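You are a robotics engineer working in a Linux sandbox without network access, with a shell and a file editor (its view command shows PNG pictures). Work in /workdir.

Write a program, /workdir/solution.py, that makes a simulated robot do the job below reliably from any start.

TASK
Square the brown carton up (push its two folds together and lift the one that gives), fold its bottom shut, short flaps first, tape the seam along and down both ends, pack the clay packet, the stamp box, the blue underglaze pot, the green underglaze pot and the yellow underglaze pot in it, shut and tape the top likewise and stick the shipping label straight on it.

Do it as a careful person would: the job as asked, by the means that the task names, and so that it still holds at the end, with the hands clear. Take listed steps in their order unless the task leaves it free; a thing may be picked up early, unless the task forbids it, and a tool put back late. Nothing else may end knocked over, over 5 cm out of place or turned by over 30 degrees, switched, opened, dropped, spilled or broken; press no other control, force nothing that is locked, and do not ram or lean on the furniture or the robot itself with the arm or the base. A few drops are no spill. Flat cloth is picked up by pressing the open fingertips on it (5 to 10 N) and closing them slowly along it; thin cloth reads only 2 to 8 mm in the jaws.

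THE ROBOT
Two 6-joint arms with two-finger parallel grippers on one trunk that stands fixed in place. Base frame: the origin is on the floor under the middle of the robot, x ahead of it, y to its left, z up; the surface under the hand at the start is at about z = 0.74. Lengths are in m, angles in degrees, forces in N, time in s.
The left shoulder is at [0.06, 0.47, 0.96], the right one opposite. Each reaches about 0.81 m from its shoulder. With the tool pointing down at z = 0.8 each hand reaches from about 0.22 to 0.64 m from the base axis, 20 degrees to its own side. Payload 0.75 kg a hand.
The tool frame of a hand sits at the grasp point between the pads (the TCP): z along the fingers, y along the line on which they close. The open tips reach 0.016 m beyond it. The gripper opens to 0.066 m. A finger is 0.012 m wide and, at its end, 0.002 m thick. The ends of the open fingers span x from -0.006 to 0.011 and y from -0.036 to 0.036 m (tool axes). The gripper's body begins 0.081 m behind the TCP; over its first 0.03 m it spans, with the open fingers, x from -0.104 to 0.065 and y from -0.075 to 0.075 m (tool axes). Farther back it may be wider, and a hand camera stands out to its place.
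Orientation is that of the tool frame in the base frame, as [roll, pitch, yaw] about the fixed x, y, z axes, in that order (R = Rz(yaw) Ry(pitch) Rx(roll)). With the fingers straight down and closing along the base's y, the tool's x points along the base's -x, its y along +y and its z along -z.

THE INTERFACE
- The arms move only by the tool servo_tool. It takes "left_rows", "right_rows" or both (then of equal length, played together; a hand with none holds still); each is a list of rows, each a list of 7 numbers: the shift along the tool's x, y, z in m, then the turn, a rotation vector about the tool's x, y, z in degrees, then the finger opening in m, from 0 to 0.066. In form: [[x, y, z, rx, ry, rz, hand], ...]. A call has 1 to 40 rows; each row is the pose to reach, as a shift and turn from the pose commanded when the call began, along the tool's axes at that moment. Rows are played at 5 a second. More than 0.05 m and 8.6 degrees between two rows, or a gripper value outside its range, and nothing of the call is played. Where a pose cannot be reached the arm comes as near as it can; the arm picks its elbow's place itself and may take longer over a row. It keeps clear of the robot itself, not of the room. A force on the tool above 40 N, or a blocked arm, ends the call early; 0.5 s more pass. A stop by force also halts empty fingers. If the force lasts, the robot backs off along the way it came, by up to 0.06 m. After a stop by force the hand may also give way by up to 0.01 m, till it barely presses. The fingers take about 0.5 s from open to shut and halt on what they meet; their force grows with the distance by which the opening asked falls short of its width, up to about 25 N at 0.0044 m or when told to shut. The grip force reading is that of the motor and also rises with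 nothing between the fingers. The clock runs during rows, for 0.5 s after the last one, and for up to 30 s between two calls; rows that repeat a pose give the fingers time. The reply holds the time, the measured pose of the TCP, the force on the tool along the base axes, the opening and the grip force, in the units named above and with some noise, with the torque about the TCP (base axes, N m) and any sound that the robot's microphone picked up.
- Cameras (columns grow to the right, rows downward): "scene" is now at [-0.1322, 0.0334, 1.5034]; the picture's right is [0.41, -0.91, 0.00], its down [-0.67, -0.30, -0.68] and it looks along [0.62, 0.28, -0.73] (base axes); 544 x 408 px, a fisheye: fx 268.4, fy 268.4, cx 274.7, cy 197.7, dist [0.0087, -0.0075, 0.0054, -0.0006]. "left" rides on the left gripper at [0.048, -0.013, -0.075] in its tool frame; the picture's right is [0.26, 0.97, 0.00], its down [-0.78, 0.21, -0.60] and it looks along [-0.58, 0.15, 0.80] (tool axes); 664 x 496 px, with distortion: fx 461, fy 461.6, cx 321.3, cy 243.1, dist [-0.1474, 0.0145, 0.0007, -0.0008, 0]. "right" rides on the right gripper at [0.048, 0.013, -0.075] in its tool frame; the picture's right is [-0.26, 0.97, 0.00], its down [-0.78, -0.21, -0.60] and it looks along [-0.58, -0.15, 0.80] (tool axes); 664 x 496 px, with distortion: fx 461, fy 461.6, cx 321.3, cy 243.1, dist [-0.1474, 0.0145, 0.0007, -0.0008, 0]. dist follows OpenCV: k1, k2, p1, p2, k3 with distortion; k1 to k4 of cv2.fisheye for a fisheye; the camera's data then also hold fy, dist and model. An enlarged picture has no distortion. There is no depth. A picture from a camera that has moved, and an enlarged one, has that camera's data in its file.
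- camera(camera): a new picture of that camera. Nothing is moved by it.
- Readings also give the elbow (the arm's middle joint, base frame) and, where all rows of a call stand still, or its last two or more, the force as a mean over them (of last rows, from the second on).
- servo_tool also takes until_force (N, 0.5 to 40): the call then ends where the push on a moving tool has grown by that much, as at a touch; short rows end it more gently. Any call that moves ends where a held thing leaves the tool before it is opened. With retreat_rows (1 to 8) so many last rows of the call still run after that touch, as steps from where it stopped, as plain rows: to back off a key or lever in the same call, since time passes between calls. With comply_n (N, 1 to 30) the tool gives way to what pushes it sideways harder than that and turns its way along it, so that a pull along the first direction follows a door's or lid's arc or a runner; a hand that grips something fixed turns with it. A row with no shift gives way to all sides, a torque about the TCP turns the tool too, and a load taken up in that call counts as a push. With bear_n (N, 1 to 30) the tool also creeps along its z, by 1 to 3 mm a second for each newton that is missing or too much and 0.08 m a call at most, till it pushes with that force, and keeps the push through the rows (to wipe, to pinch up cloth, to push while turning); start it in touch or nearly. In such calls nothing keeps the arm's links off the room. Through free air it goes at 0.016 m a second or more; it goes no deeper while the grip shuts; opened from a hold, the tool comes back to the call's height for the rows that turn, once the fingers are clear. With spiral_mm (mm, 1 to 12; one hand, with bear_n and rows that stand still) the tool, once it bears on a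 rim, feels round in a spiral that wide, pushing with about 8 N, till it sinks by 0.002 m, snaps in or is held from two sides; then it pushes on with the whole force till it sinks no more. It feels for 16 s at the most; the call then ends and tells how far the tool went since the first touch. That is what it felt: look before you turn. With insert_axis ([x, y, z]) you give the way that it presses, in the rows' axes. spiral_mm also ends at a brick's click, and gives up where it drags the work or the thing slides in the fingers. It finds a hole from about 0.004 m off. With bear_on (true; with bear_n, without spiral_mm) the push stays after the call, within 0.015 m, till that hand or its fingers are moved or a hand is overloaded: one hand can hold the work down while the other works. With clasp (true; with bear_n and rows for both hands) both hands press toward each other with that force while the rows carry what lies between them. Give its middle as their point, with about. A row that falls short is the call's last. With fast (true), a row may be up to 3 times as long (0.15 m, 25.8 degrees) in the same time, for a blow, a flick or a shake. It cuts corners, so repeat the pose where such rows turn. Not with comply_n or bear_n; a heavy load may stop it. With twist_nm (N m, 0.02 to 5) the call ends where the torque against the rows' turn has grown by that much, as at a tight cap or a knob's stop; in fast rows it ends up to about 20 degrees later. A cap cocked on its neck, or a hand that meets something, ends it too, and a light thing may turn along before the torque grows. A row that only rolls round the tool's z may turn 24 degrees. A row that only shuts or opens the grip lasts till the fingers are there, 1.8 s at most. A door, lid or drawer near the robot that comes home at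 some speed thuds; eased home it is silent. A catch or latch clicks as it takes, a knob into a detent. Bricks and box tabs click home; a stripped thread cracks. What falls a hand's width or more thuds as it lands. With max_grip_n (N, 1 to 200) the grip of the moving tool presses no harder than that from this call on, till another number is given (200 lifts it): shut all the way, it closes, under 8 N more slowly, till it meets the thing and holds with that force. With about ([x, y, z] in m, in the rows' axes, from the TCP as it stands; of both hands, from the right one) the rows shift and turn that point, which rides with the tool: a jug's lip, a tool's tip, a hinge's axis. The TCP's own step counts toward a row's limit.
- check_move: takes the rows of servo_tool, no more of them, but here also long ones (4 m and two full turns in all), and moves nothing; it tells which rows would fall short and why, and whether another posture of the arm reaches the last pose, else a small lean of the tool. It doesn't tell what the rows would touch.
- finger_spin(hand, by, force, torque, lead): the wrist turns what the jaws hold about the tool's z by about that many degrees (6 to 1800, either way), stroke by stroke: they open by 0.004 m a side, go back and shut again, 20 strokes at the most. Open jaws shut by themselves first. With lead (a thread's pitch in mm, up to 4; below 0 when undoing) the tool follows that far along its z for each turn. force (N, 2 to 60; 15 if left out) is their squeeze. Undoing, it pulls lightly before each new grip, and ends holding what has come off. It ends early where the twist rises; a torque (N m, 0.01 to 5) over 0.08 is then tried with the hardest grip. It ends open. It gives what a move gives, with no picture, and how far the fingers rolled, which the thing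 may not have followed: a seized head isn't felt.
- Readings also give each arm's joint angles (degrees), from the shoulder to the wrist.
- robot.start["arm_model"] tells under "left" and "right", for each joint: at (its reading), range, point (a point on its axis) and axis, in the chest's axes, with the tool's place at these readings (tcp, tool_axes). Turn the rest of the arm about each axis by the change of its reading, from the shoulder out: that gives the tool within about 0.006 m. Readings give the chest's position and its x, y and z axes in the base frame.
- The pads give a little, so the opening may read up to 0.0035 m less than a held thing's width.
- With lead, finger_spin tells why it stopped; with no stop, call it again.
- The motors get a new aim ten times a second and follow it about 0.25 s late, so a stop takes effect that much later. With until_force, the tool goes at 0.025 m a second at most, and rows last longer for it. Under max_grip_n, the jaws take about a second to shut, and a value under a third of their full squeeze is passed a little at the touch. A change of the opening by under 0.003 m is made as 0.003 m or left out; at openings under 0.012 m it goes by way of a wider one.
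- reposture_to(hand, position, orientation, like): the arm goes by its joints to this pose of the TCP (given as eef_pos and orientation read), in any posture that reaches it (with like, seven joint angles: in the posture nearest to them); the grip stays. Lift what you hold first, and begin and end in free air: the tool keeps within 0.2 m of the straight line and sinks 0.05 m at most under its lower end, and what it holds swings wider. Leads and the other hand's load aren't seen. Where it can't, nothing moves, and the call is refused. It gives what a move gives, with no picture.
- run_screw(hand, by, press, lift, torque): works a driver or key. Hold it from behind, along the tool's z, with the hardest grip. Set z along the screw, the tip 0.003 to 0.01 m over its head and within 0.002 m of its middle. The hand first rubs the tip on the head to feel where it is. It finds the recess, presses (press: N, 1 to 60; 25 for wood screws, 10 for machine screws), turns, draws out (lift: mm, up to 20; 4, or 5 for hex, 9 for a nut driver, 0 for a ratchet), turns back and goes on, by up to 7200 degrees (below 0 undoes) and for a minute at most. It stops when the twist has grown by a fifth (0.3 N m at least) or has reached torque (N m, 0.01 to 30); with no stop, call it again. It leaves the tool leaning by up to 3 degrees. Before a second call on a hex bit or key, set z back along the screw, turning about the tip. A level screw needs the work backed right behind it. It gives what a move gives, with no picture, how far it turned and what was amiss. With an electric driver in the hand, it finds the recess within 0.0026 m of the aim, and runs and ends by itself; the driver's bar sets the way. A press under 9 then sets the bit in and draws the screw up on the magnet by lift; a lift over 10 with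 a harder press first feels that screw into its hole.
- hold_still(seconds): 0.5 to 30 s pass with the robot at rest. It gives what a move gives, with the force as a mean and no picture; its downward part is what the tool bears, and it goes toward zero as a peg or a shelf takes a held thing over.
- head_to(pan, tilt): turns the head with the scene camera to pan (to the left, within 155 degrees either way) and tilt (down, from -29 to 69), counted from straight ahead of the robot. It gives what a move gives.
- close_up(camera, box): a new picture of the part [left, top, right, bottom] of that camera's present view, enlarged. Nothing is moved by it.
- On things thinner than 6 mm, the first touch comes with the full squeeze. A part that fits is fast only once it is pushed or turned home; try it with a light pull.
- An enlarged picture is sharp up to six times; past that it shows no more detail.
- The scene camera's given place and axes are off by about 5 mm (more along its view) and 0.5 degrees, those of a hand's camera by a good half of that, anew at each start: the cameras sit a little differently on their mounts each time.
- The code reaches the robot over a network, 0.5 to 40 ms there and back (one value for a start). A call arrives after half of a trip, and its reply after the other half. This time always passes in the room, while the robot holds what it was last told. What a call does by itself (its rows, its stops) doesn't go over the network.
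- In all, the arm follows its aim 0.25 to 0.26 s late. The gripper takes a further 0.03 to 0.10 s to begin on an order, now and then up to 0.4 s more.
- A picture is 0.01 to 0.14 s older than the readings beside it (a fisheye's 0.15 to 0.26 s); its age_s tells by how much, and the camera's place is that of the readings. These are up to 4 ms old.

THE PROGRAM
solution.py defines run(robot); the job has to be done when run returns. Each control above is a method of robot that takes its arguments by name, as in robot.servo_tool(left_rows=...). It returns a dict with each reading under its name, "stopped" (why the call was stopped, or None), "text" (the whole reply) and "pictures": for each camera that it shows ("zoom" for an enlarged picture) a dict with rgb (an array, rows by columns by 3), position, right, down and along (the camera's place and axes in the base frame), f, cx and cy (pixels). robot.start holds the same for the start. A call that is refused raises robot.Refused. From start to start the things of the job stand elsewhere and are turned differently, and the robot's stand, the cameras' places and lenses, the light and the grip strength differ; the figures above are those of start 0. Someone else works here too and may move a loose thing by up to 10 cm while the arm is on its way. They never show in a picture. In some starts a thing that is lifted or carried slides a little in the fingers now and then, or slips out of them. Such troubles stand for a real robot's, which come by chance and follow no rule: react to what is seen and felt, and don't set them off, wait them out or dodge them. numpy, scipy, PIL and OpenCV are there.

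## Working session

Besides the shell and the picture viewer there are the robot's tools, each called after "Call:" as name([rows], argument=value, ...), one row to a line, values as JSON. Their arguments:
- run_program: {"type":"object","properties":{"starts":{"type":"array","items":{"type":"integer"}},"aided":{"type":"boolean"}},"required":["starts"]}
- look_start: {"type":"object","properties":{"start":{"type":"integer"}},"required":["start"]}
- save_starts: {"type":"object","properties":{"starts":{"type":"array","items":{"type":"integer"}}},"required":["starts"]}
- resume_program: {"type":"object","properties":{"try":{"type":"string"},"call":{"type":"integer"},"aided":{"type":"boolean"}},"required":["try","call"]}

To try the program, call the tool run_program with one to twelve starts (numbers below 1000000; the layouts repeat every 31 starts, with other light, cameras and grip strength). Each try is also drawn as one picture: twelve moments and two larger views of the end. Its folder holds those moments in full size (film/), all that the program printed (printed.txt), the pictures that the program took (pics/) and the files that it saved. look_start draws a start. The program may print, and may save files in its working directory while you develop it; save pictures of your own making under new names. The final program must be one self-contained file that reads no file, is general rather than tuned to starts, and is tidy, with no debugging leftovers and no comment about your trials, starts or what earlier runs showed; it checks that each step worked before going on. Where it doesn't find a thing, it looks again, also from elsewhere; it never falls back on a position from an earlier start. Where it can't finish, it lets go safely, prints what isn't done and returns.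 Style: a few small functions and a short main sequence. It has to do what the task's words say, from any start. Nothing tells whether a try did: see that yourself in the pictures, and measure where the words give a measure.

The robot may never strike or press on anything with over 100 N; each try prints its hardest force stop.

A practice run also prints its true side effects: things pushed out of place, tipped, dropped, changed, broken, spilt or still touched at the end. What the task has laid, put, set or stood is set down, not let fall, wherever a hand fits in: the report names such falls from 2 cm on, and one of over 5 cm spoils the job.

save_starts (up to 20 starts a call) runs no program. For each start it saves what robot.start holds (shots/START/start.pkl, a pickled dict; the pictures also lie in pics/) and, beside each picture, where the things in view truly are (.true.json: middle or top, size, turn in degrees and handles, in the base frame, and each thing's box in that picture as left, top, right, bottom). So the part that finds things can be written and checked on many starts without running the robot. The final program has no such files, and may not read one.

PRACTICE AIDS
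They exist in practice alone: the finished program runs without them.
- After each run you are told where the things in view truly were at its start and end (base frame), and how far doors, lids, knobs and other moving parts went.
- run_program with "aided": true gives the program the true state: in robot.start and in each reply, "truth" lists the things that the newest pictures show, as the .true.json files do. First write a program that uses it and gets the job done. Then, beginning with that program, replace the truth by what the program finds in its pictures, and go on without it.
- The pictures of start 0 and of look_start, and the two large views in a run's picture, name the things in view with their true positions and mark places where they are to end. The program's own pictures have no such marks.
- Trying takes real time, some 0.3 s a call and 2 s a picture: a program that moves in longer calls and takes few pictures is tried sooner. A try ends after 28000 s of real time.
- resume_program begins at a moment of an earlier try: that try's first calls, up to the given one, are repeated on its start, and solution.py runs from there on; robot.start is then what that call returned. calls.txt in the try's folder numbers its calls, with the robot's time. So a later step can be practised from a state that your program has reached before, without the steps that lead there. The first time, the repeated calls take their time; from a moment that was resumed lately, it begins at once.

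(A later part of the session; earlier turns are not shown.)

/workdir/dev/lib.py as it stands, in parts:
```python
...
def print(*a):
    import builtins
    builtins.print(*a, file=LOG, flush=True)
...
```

View /workdir/tmp/m.png

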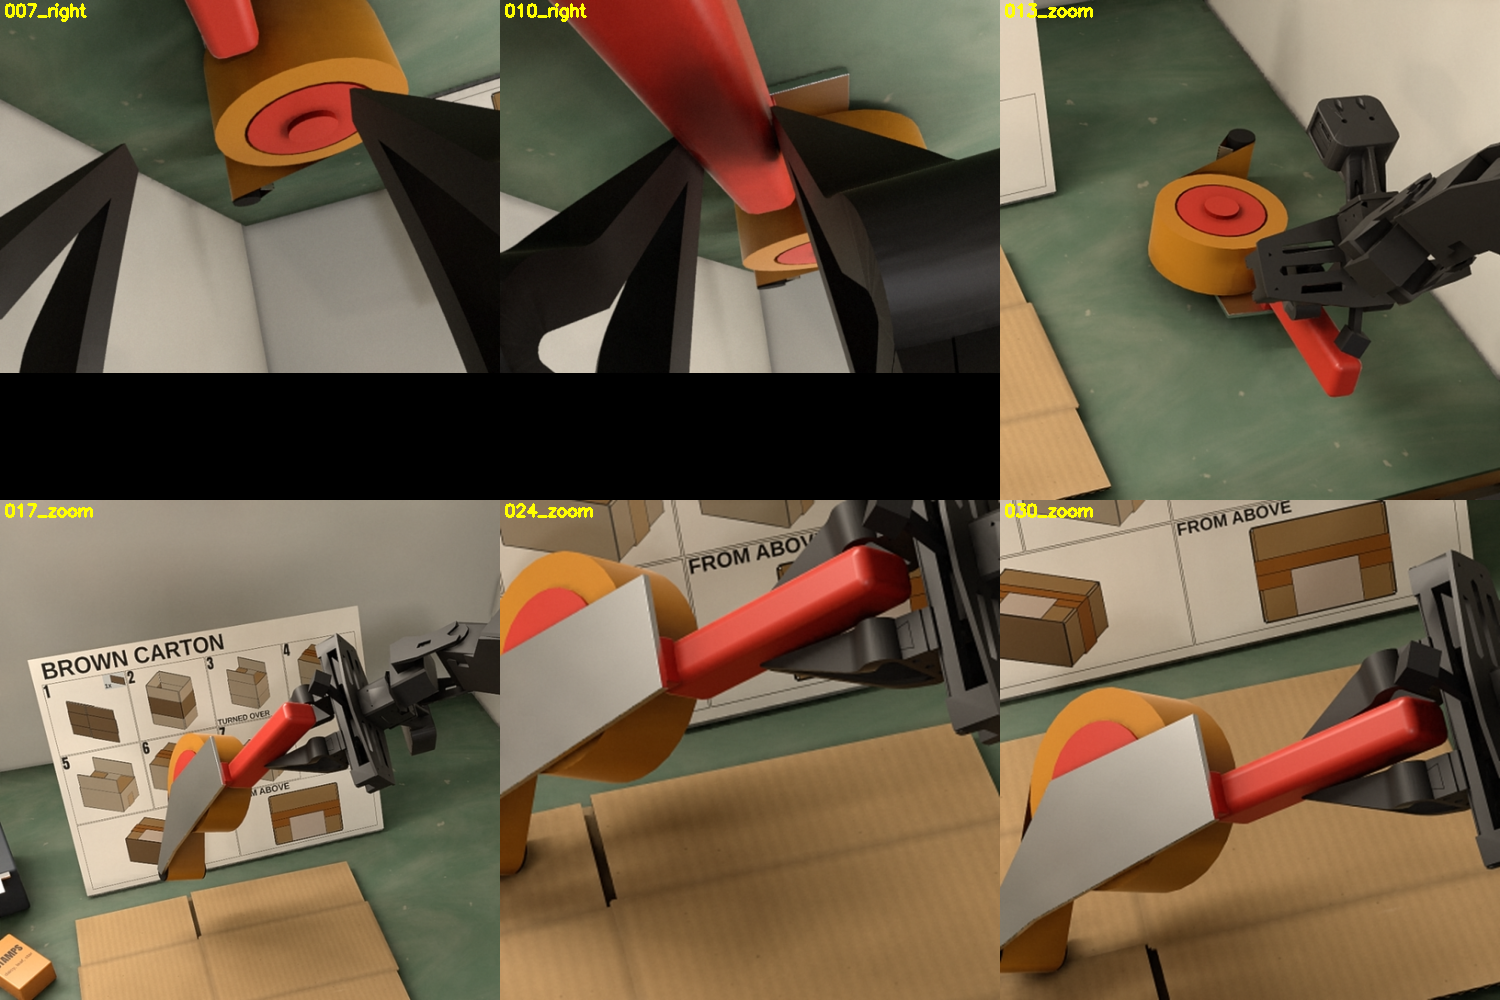

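```bash
cd /workdir; ls; cat dev/lib.py; cat dev/b.sh dev/l.sh; cat dev/m.py
```

```text
__pycache__
dev
pics
runs
shots
solution.py
start0
tmp
import numpy as np, cv2, pickle, json
from scipy.spatial.transform import Rotation as Rot
np.set_printoptions(precision=4, suppress=True, linewidth=200)
TABLE = 0.74
X, Y, Z = np.eye(3)
def vec(*a): return np.array(a, float)
def unit(v): return np.asarray(v, float) / np.linalg.norm(v)
def rot(axis, deg): return Rot.from_rotvec(unit(axis) * np.radians(deg)).as_matrix()
def frame(z, y=None, x=None):
    z = unit(z)
    if y is not None:
        y = unit(y - np.dot(y, z) * z); x = np.cross(y, z)
    else:
        x = unit(x - np.dot(x, z) * z); y = np.cross(z, x)
    return np.column_stack([x, y, z])
DOWN = frame(-Z, Y)
def rpy(R): return Rot.from_matrix(R).as_euler('xyz', degrees=True)
def rv(R): return Rot.from_matrix(R).as_rotvec(degrees=True)

def rays(pic, px):
    px = np.asarray(px, float).reshape(-1, 1, 2)
    K = np.array([[pic['f'], 0, pic['cx']], [0, pic.get('fy', pic['f']), pic['cy']], [0, 0, 1]])
    if pic.get('model') == 'fisheye': n = cv2.fisheye.undistortPoints(px, K, np.array(pic['dist'], float))
    else: n = cv2.undistortPoints(px, K, np.array(pic.get('dist', np.zeros(5)), float))
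    n = n.reshape(-1, 2)
    return n[:, :1] * np.array(pic['right']) + n[:, 1:] * np.array(pic['down']) + np.array(pic['along'])
def onplane(pic, px, z):
    d = rays(pic, px); o = np.array(pic['position'])
    return o + d * ((z - o[2]) / d[:, 2:])
def project(pic, pts):
    q = (np.asarray(pts, float).reshape(-1, 3) - pic['position']) @ np.array([pic['right'], pic['down'], pic['along']]).T
    K = np.array([[pic['f'], 0, pic['cx']], [0, pic.get('fy', pic['f']), pic['cy']], [0, 0, 1]])
    if pic.get('model') == 'fisheye':
        return cv2.fisheye.distortPoints((q[:, :2] / q[:, 2:]).reshape(-1, 1, 2), K, np.array(pic['dist'], float)).reshape(-1, 2)
    return cv2.projectPoints(q, np.zeros(3), np.zeros(3), K, np.array(pic.get('dist', np.zeros(5)), float))[0].reshape(-1, 2)

class Arm:
    def __init__(s, side, reply):
        s.side = side; s.read(reply)
        if not RESUME: s.cp, s.cR = s.p.copy(), s.R.copy(); s.grip = min(0.066, s.width)
    def read(s, r):
        k = s.side + '_'
        if k + 'eef_pos' not in r: return
        s.p = np.array(r[k + 'eef_pos']); s.R = Rot.from_euler('xyz', r[k + 'orientation'], degrees=True).as_matrix()
        s.f = np.array(r[k + 'contact_force']); s.tq = np.array(r[k + 'torque']); s.width = r[k + 'width']; s.q = np.array(r[k + 'joint angles']); s.ff = r[k + 'finger_force']
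    def __str__(s):
        j=lambda v:','.join(str(int(round(x))) for x in v)
        return f"{s.side[0].upper()} p{j(s.p*1000)} e{j((s.p-s.cp)*1000)} r{j(rv(s.R@s.cR.T))} f{j(s.f)} w{s.width*1000:.1f} q{j(s.q[[0,1,3,4,5,6]])} |"

class Bot:
    def __init__(s, robot):
        s.r = robot; s.last = robot.start; s.n = 0
        s.L, s.R = Arm('left', robot.start), Arm('right', robot.start)
        s.scene = robot.start['pictures'].get('scene'); s.shots = []
        if RESUME:
            s.n = RESUME['n']
            for a in (s.L, s.R): a.cp, a.cR, a.grip = np.array(RESUME[a.side][0]), np.array(RESUME[a.side][1]), RESUME[a.side][2]
            if 'left_eef_pos' not in robot.start: s.call('hold_still', seconds=0.5)
    def save(s):
        STATE.write(json.dumps(dict(n=s.n, **{a.side: [a.cp.tolist(), a.cR.tolist(), a.grip] for a in (s.L, s.R)})) + '\n'); STATE.flush()
    def call(s, name, **kw):
        s.save(); s.n += 1; r = getattr(s.r, name)(**kw); s.last = r
        s.L.read(r); s.R.read(r)
        return r
    def rep(s, a, p, R, like=None):
        kw = {} if like is None else dict(like=list(map(float, like)))
        r = s.call('reposture_to', hand=a.side, position=list(map(float, p)), orientation=list(map(float, rpy(R))), **kw)
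        a.cp, a.cR = np.array(p, float), R.copy()
        print(s.n, 'rep', a, r['stopped'] or '')
    def move(s, L=None, R=None, v=0.15, w=35, quiet=False, **kw):
        """L, R: lists of waypoints (p, R, grip); None keeps. Both lists are synchronised waypoint by waypoint."""
        arms = [(a, wp if isinstance(wp, list) else [wp]) for a, wp in ((s.L, L), (s.R, R)) if wp is not None]
        n = max(len(wp) for _, wp in arms)
        cur = {a.side: (a.cp, a.cR, a.grip) for a, _ in arms}; tr = {a.side: [] for a, _ in arms}
        for i in range(n):
            nxt = {}; k = 1
            for a, wp in arms:
                t = (tuple(wp[min(i, len(wp) - 1)]) + (None, None))[:3]; c = cur[a.side]
                nxt[a.side] = t = tuple(c[j] if t[j] is None else t[j] for j in range(3))
                k = max(k, int(np.ceil(max(np.linalg.norm(t[0] - c[0]) / (v * .2), np.linalg.norm(rv(t[1] @ c[1].T)) / (w * .2)) - 1e-6)))
            for a, _ in arms:
                c, t = cur[a.side], nxt[a.side]; d = rv(t[1] @ c[1].T)
                for j in range(1, k + 1):
                    tr[a.side].append((c[0] + (t[0] - c[0]) * j / k, Rot.from_rotvec(d * j / k, degrees=True).as_matrix() @ c[1], t[2]))
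            cur = nxt
        N = len(tr[arms[0][0].side])
        for i in range(0, N, 40):
            args = {}
            for a, _ in arms:
                args[a.side + '_rows'] = [[*map(float, a.cR.T @ (p - a.cp)), *map(float, rv(a.cR.T @ Rm)), float(g)] for p, Rm, g in tr[a.side][i:i + 40]]
            off = {a.side: (a.cp - a.p, a.cR @ a.R.T) for a, _ in arms}
            r = s.call('servo_tool', **args, **kw)
            for a, _ in arms:
                a.cp, a.cR, a.grip = tr[a.side][i:i + 40][-1]
                if r['stopped']: a.cp, a.cR = a.p.copy(), a.R.copy()
            for a, _ in arms:
                if not r['stopped'] and 'bear_n' not in kw: DATA.write(json.dumps([a.side, a.cp.tolist(), a.cR.tolist(), a.q.tolist(), a.f.tolist(), a.tq.tolist()]) + '\n'); DATA.flush()
            if not quiet or r['stopped']:
                print(s.n, *[a for a, _ in arms])
            extra = [l for l in r['text'].split('\n') if not l.startswith(('t:', 'left', 'right', 'chest', 'head', 'stops so far'))]
            if extra: print('   ', extra)
            if r['stopped']: break
        s.save()
        return r
    def pic(s, cam):
        p = s.call('camera', camera=cam)['pictures'][cam]
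        if cam == 'scene': s.scene = p
        return p
    def zoom(s, c, half=0.2):
        if s.scene is None: s.pic('scene')
        u = project(s.scene, c)[0]; h = half / np.linalg.norm(c - s.scene['position']) * s.scene['f']
        return s.call('close_up', camera='scene', box=[int(max(0, u[0] - h)), int(max(0, u[1] - h)), int(min(543, u[0] + h)), int(min(407, u[1] + h))])['pictures']['zoom']
    def head(s, pan, tilt):
        s.call('head_to', pan=pan, tilt=tilt); s.pic('scene')
    def truth(s):
        t = s.last.get('truth') or []
        if isinstance(t, dict): t = t['things']
        return {x['name']: x for x in t}
    def angles(s):
        T = s.truth()
        print('   T', ' '.join(sorted(''.join(w[0] for w in k.split()[2:4])+'='+str(round(t['now'])) for k, t in T.items() if 'now' in t)), *[(t.get('centre', t.get('top')), t.get('yaw'), t.get('tilt')) for k, t in T.items() if k in ('brown carton', 'brown carton inside')])
def lookat(a,target,dirn,dist,up):
    s=-1 if a.side=='left' else 1
    along=vec(-0.58,-0.15*s,0.80); down=vec(-0.78,-0.21*s,-0.6); Ct=frame(along,down); cpos=vec(0.048,0.013*s,-0.075)
    Cw=frame(dirn,-np.asarray(up,float)); R=Cw@Ct.T
    return target-unit(dirn)*dist-R@cpos,R

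SH = {'left': vec(.06, .47, .96), 'right': vec(.06, -.47, .96)}
UP, FORE, HAND, BEND = .3058, .3, .1997, 11.27
QLIM = np.array([[-175, 175], [-104, 70], [2, 178], [-175, 175], [-105, 126], [-175, 175]])
def fk(side, q):
    q = np.array(q, float)
    if len(q) == 7: q = q[[0, 1, 3, 4, 5, 6]]
    m = -1 if side == 'left' else 1
    A = rot(Z, m * q[0]); el = SH[side] + A @ rot(Y, q[1] + BEND) @ Z * UP
    B = A @ rot(Y, q[1] + q[2]); wr = el + B @ Z * FORE
    R = B @ rot(Z, m * q[3]) @ rot(Y, q[4]) @ rot(Z, m * q[5])
    return wr + R[:, 2] * HAND, R, el, wr
def ik(side, p, R):
    m = -1 if side == 'left' else 1
    w = p - R[:, 2] * HAND - SH[side]; d = np.linalg.norm(w)
    if d > UP + FORE - 1e-4: return []
    az = np.degrees(np.arctan2(w[1], w[0])); lean = np.degrees(np.arctan2(np.hypot(w[0], w[1]), w[2]))
    q2 = lean - np.degrees(np.arccos((UP**2 + d * d - FORE**2) / (2 * UP * d))) - BEND
    q23 = lean + np.degrees(np.arccos((FORE**2 + d * d - UP**2) / (2 * FORE * d)))
    M = (rot(Z, az) @ rot(Y, q23)).T @ R; out = []
    for s in (1, -1):
        q5 = s * np.degrees(np.arccos(np.clip(M[2, 2], -1, 1)))
        q4 = np.degrees(np.arctan2(s * M[1, 2], s * M[0, 2])); q6 = np.degrees(np.arctan2(s * M[2, 1], -s * M[2, 0]))
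        q = vec(m * az, q2, q23 - q2, m * q4, q5, m * q6)
        if np.all(q > QLIM[:, 0]) and np.all(q < QLIM[:, 1]): out.append(q)
    return out
LOG = open('log.txt', 'w') if __name__ != 'lib' else None
DATA = open('data.txt', 'w') if __name__ != 'lib' else None
STATE = open('state.txt', 'w') if __name__ != 'lib' else None
RESUME = None
def print(*a):
    import builtins
    builtins.print(*a, file=LOG, flush=True)
def topview(pic, c, half, z, res=0.0005):
    n = int(2 * half / res); g = (np.arange(n) - n / 2 + .5) * res
    P = np.stack(np.broadcast_arrays(c[0] - g[:, None], c[1] - g[None, :], z), -1)
    u = project(pic, P.reshape(-1, 3)).reshape(n, n, 2).astype(np.float32)
    return cv2.remap(pic['rgb'], u[..., 0], u[..., 1], cv2.INTER_CUBIC)
def loadpic(f):
    p = json.load(open(f[:-4] + '.json')); p['rgb'] = cv2.imread(f)[..., ::-1].copy()
    for k in ('position', 'right', 'down', 'along'): p[k] = np.array(p[k])
    return p
ROLLER = vec(.235, -.033, 0)
def gunpose(r, t, n, al, Tg):
    """tool pose that puts the roller's centre at r; Tg = (tcp, tool axes) in the gun's frame"""
    c, s = np.cos(np.radians(al)), np.sin(np.radians(al))
    gx = -(c * t + s * n); gy = -s * t + c * n; G = np.column_stack([gx, gy, np.cross(gx, gy)])
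    return r + G @ (Tg[0] - ROLLER), G @ Tg[1]
#!/bin/bash
# b.sh NAME [RUN CALL]
cd /workdir; cat dev/lib.py dev/$1.py > solution.py
if [ -n "$2" ]; then python3 - "$2" "$3" <<'PY'
import sys,glob,json
d=glob.glob(f'/workdir/runs/{sys.argv[1]}*')[0]
st=[json.loads(l) for l in open(d+'/state.txt')]
st=[x for x in st if x['n']==int(sys.argv[2])][-1]
open('/workdir/solution.py','a').write(f'\nRESUME = {st!r}\n'); print(d)
PY
fi
python3 -m py_compile solution.py
#!/bin/bash
d=$(ls -td /workdir/runs/*/ | head -1); cat $d/log.txt | cut -c1-${1:-260}; tail -5 $d/printed.txt
#!/usr/bin/env python3
# montage: m.py RUN [cols] [size] [filter...]  -> tmp/m.png
import sys,glob,cv2,numpy as np,os
run=sys.argv[1]
d=sorted(glob.glob(f'/workdir/runs/{run}*'),key=os.path.getmtime)[-1] if run!='-' else sorted(glob.glob('/workdir/runs/*'),key=os.path.getmtime)[-1]
cols=int(sys.argv[2]) if len(sys.argv)>2 else 3
S=int(sys.argv[3]) if len(sys.argv)>3 else 500
fs=[f for f in sorted(glob.glob(d+'/pics/*.png')) if not os.path.basename(f).startswith('000')]
fl=sys.argv[4:]
def ok(f):
    b=os.path.basename(f); n=int(b.split('_')[0])
    if not fl: return 'scene' not in b
    nums=[x for x in fl if x[0].isdigit()]; cams=[x for x in fl if not x[0].isdigit()]
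    a=not nums or any((int(x.split('-')[0])<=n<=int(x.split('-')[-1])) for x in nums)
    return a and (any(c in b for c in cams) if cams else True)
ims=[]
for f in fs:
    if not ok(f): continue
    i=cv2.imread(f); k=S/max(i.shape[:2]); i=cv2.resize(i,None,fx=k,fy=k,interpolation=cv2.INTER_AREA if k<1 else cv2.INTER_CUBIC)
    cv2.putText(i,os.path.basename(f)[:-4],(4,16),0,0.55,(0,255,255),2); ims.append(i)
H=max(i.shape[0] for i in ims)
ims=[np.pad(i,((0,H-i.shape[0]),(0,S-i.shape[1]),(0,0))) for i in ims]
while len(ims)%cols: ims.append(ims[0]*0)
cv2.imwrite('/workdir/tmp/m.png',np.vstack([np.hstack(ims[r:r+cols]) for r in range(0,len(ims),cols)]))
print(d,len(ims))
```

```bash
cd /workdir; cat dev/e2.py dev/e3.py dev/e5.py; ls runs; ls runs/013*
```

```text
def run(robot):
    b=Bot(robot); b.head(-10,50)
    C=vec(0.429,-0.042,TABLE); u=-Y   # u: left fold -> right fold
    A=C-u*0.113; B=C+u*0.262
    e=np.radians(70); RL=frame(u*np.cos(e)-Z*np.sin(e),x=-Z)
    e=np.radians(48); RR=frame(-u*np.cos(e)-Z*np.sin(e),x=-Z)
    tip=lambda p,R,g=0.04:(p-R[:,2]*0.016-R[:,0]*0.006,R,g)
    b.rep(b.L,A+vec(0,.03,.2),RL); b.rep(b.R,B+vec(0,-.03,.2),RR)
    b.move(L=tip(A-u*.02+Z*.03,RL),R=tip(B+u*.03+Z*.03,RR))
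    b.move(L=tip(A-u*.012+Z*.012,RL),R=tip(B+u*.03+Z*.012,RR),v=.03)
    b.move(L=tip(A-u*.012+Z*.006,RL),R=tip(B+u*.03+Z*.006,RR),v=.03)
    b.move(L=tip(A-u*.012+Z*.002,RL),R=tip(B+u*.0+Z*.006,RR),v=.03)
    b.zoom(A-X*.02,.07); b.zoom(B-X*.02,.07)
    x0=b.R.p[0]
    for k in range(4):
        b.move(L=(b.L.cp+u*.006-X*.002,),R=(b.R.cp-u*.011+X*(x0-b.R.p[0]),),v=.03); b.angles()
    b.zoom(A-X*.02,.07); b.zoom(B-X*.02,.07)
    for k in range(5):
        b.move(R=(b.R.cp+Z*.008+X*(x0-b.R.p[0]),),v=.02); b.angles()
    b.zoom(C+u*.075+Z*.05,.27)
    b.zoom(B-X*.02+Z*.04,.07)
def run(robot):
    b=Bot(robot); b.pic('scene')
    u=-Y; C=vec(0.443,-0.032,TABLE)
    pos=lambda th:(u*np.cos(np.radians(th))+Z*np.sin(np.radians(th)))*.15
    c0=b.R.cp-pos(12); x0=b.R.p[0]
    for th,rel in ((20,.003),(30,.008),(45,.013),(60,.016),(75,.018),(90,.02),(100,.02)):
        c0[0]+=(x0-b.R.p[0])*.7
        b.move(R=(c0+pos(th)+u*rel,),v=.04); b.angles()
        if th in (45,90,100): b.zoom(C+u*.03+Z*.07,.25)
    b.move(R=(b.R.cp+u*.1+Z*.02,),v=.04); b.angles()
    b.call('hold_still',seconds=5); b.angles()
    b.zoom(C+u*.03+Z*.07,.25)
def run(robot):
    b=Bot(robot); b.head(-15,48)
    b.rep(b.L,vec(.3,.47,1.05),DOWN)
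    H=vec(.363,-.481,.769); G=rot(Z,-7); Tg=(vec(.04,0,-.004),rot(Y,-38)@DOWN)
    p=H+G@Tg[0]; R=G@Tg[1]
    b.rep(b.R,p+Z*.25,G@DOWN); b.move(R=(p+Z*.06,R,.066)); b.pic('right')
    b.move(R=(p+Z*.004,),v=.08); b.move(R=[(None,None,0)]*4); print(b.R.ff); b.pic('right')
    b.move(R=(p+Z*.08,),v=.05); b.zoom(p+X*.08,.2); print(b.truth().get('red tape gun'))
    b.move(R=(p+Z*.2+Y*.1,)); 
    r=vec(.53,-.17,.752+.012)
    P,RR=gunpose(r+Z*.1,-X,Z,60,Tg); print(P,ik('right',P,RR))
    b.move(R=(P,RR)); b.zoom(r+Z*.2,.25); print(b.truth().get('red tape gun'))
    for z in (.03,.015,.005,-.005,-.015): b.move(R=gunpose(r+Z*z,-X,Z,60,Tg),v=.04)
    b.zoom(r+Z*.03,.09)
    for x in (.02,.05,.09,.13): b.move(R=gunpose(r-X*x-Z*.015,-X,Z,60,Tg),v=.04)
    b.zoom(r+Z*.03-X*.06,.15); print(b.truth().get('red tape gun'))
003_start0
004_start0
005_start16
006_start22
007_start22
008_start22
009_start22
010_start22
011_start22
012_start22
013_start22
calls.txt
data.txt
film
film.png
log.txt
pics
printed.txt
solution.py
state.txt
```

View /workdir/start0/pics/000_scene.png

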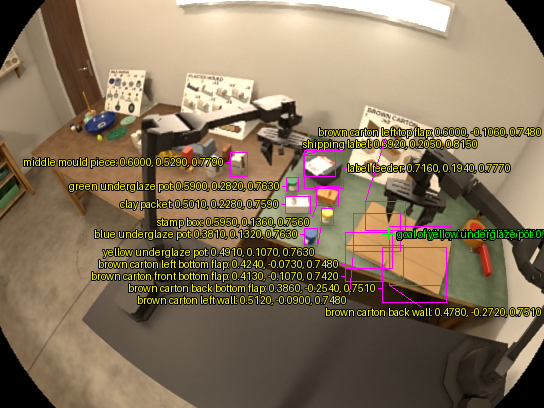

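View /workdir/runs/013_start22/film.png

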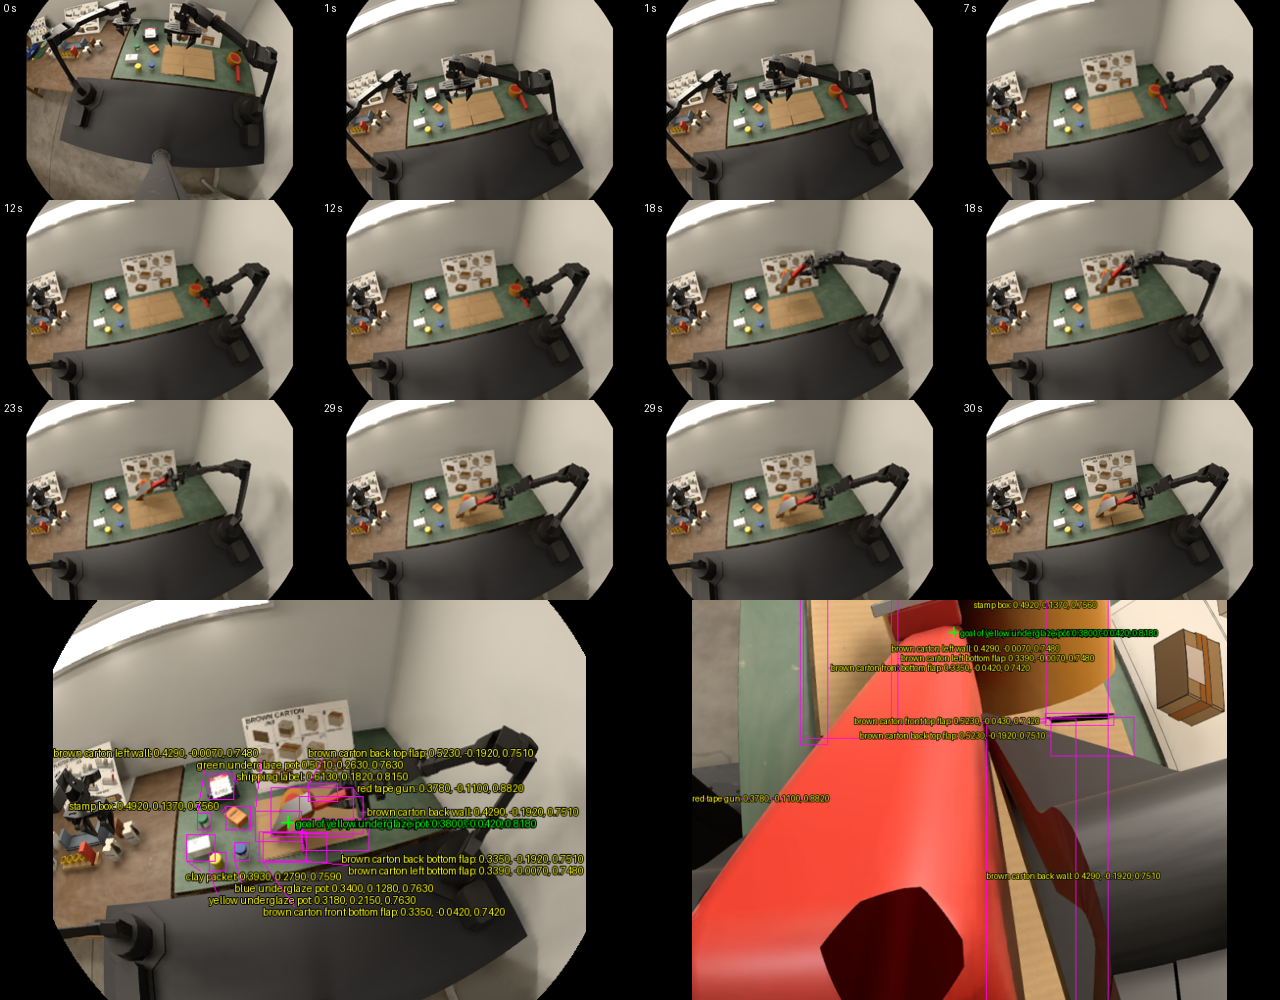

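```bash
cd /workdir; ls runs/011*/pics | head -30; python3 dev/m.py 011 3 520
```

```text
000_left.json
000_left.png
000_right.json
000_right.png
000_scene.json
000_scene.png
002_scene.json
002_scene.png
005_scene.json
005_scene.png
006_zoom.json
006_zoom.png
007_zoom.json
007_zoom.png
008_zoom.json
008_zoom.png
010_right.json
010_right.png
012_right.json
012_right.png
/workdir/runs/011_start22 6
```

View /workdir/tmp/m.png

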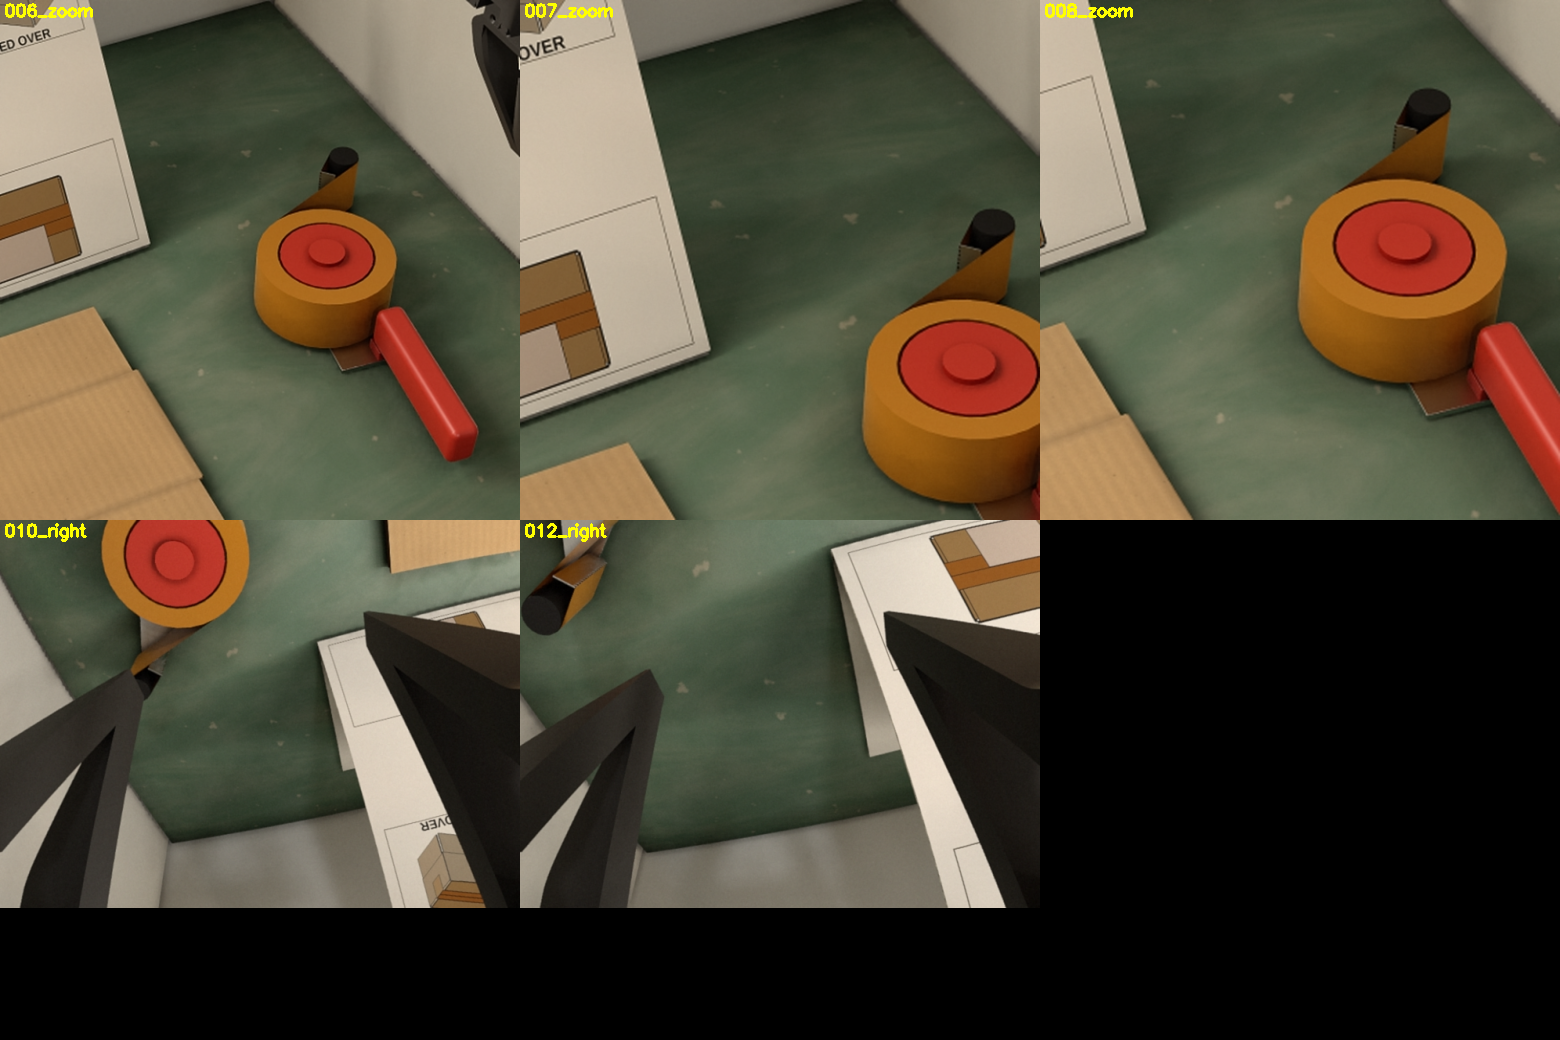

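```bash
cd /workdir; python3 - <<'E'
import json,glob
t=json.load(open(glob.glob('shots/22/pics/*scene.true.json')[0]))
t=t['things'] if isinstance(t,dict) else t
for x in t: print({k:v for k,v in x.items() if k!='box'})
E
ls shots/22 shots/22/pics
```

```text
{'name': 'brown carton', 'centre': [0.429, -0.042, 0.742], 'size': [0.22, 0.111, 0.004], 'yaw': -90.0, 'tilt': 0, 'foot_top_z': [0.74, 0.743]}
{'name': 'clay packet', 'centre': [0.393, 0.279, 0.759], 'size': [0.052, 0.085, 0.038], 'yaw': 7.0, 'tilt': 0, 'foot_top_z': [0.74, 0.778]}
{'name': 'brown carton inside', 'top': [0.38, -0.042, 0.818], 'size': [0.208, 0.138], 'yaw': -90.0}
{'name': 'stamp box', 'centre': [0.492, 0.137, 0.756], 'size': [0.05, 0.075, 0.032], 'yaw': -51.0, 'tilt': 0, 'foot_top_z': [0.74, 0.772]}
{'name': 'blue underglaze pot', 'centre': [0.34, 0.128, 0.763], 'size': [0.042, 0.042, 0.046], 'yaw': -78.0, 'tilt': 0, 'foot_top_z': [0.74, 0.786]}
{'name': 'green underglaze pot', 'centre': [0.501, 0.263, 0.763], 'size': [0.042, 0.042, 0.046], 'yaw': 10.0, 'tilt': 0, 'foot_top_z': [0.74, 0.786]}
{'name': 'yellow underglaze pot', 'centre': [0.318, 0.215, 0.763], 'size': [0.042, 0.042, 0.046], 'yaw': 116.0, 'tilt': 0, 'foot_top_z': [0.74, 0.786]}
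{'name': 'shipping label', 'centre': [0.613, 0.182, 0.815], 'size': [0.076, 0.114, 0.0], 'yaw': -79.0, 'tilt': 0, 'foot_top_z': [0.814, 0.816]}
{'name': 'brown carton left bottom flap', 'centre': [0.339, -0.007, 0.748], 'handles': [[0.31, -0.031, 0.749]], 'moves': 'turns', 'axis': [0.0, -1.0, 0.03], 'pivot': [0.378, -0.007, 0.748], 'now': 0.0, 'shut_open': [90.0, 0.0]}
{'name': 'brown carton front bottom flap', 'centre': [0.335, -0.042, 0.742], 'handles': [[0.306, -0.006, 0.742]], 'moves': 'turns', 'axis': [0.0, 1.0, 0.0], 'pivot': [0.374, -0.042, 0.742], 'now': 0.0, 'shut_open': [90.0, 0.0]}
{'name': 'label feeder', 'centre': [0.639, 0.186, 0.777], 'size': [0.12, 0.118, 0.075], 'yaw': -79.0, 'tilt': 0, 'foot_top_z': [0.74, 0.815]}
{'name': 'brown carton left wall', 'centre': [0.429, -0.007, 0.748], 'moves': 'turns', 'axis': [-1.0, 0.0, 0.0], 'pivot': [0.429, -0.082, 0.749], 'now': 2.0, 'shut_open': [90.0, 0.0]}
{'name': 'brown carton back bottom flap', 'centre': [0.335, -0.192, 0.751], 'handles': [[0.305, -0.227, 0.751]], 'moves': 'turns', 'axis': [0.0, -1.0, 0.0], 'pivot': [0.373, -0.192, 0.751], 'now': 0.0, 'shut_open': [90.0, 0.0]}
{'name': 'brown carton left top flap', 'centre': [0.519, -0.007, 0.748], 'handles': [[0.549, -0.008, 0.748]], 'moves': 'turns', 'axis': [0.0, 1.0, -0.03], 'pivot': [0.481, -0.007, 0.748], 'now': 0.0, 'shut_open': [90.0, 0.0]}
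{'name': 'brown carton back wall', 'centre': [0.429, -0.192, 0.751], 'moves': 'turns', 'axis': [-1.0, 0.0, 0.0], 'pivot': [0.428, -0.302, 0.749], 'now': 178.0, 'shut_open': [90.0, 0.0]}
{'name': 'middle mould piece', 'centre': [0.5, 0.579, 0.779], 'size': [0.045, 0.056, 0.078], 'yaw': -85.0, 'tilt': 0, 'foot_top_z': [0.74, 0.818]}
shots/22:
pics
start.pkl

shots/22/pics:
000_left.json
000_left.png
000_left.true.json
000_right.json
000_right.png
000_right.true.json
000_scene.json
000_scene.png
000_scene.true.json
```

```bash
cd /workdir; cat > tmp/lay.py <<'E'
import json,glob,cv2,numpy as np,sys
sys.path.insert(0,'dev')
ims=[]
S=260
def P(p): return (int((0.55-p[1])*S),int((0.95-p[0])*S))
for s in range(31):
    T={}
    for f in glob.glob(f'shots/{s}/pics/*.true.json'):
        t=json.load(open(f)); t=t['things'] if isinstance(t,dict) else t
        for x in t: T[x['name']]=x
    im=np.full((int(.8*S),int(1.25*S),3),255,np.uint8)
    for g in np.arange(-.6,.6,.2): cv2.line(im,P((1,g)),P((0,g)),(220,220,220) if abs(g)>.01 else (150,150,150))
    for g in (.2,.4,.6,.8): cv2.line(im,P((g,1)),P((g,-1)),(220,220,220))
    def box(c,sz,yaw,col,th=1):
        a=np.radians(yaw);u=np.array([np.cos(a),np.sin(a)]);v=np.array([-u[1],u[0]])
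        cv2.polylines(im,[np.array([P(np.array(c[:2])+i*u*sz[0]/2+j*v*sz[1]/2) for i,j in((1,1),(1,-1),(-1,-1),(-1,1))])],True,col,th)
    for k,x in T.items():
        if 'size' not in x or 'centre' not in x: continue
        if k=='brown carton':
            a=np.radians(x['yaw']);u=np.array([np.cos(a),np.sin(a)])
            box(np.array(x['centre'][:2])+u*.075,(.37,.254),x['yaw'],(0,100,180),2); box(x['centre'],(.22,.104),x['yaw'],(0,100,180))
        else: box(x['centre'],x['size'],x['yaw'],(0,0,255) if 'gun' in k else (0,160,0) if any(w in k for w in('pot','clay pack','stamp')) else (90,90,90))
    cv2.putText(im,str(s),(3,15),0,.5,(0,0,0),1); cv2.rectangle(im,(0,0),im.shape[1::-1],(0,0,0))
    ims.append(im)
while len(ims)%5: ims.append(ims[0]*0)
cv2.imwrite('tmp/m.png',np.vstack([np.hstack(ims[r:r+5]) for r in range(0,len(ims),5)]))
E
python3 tmp/lay.py
```

```text
(no output)
```

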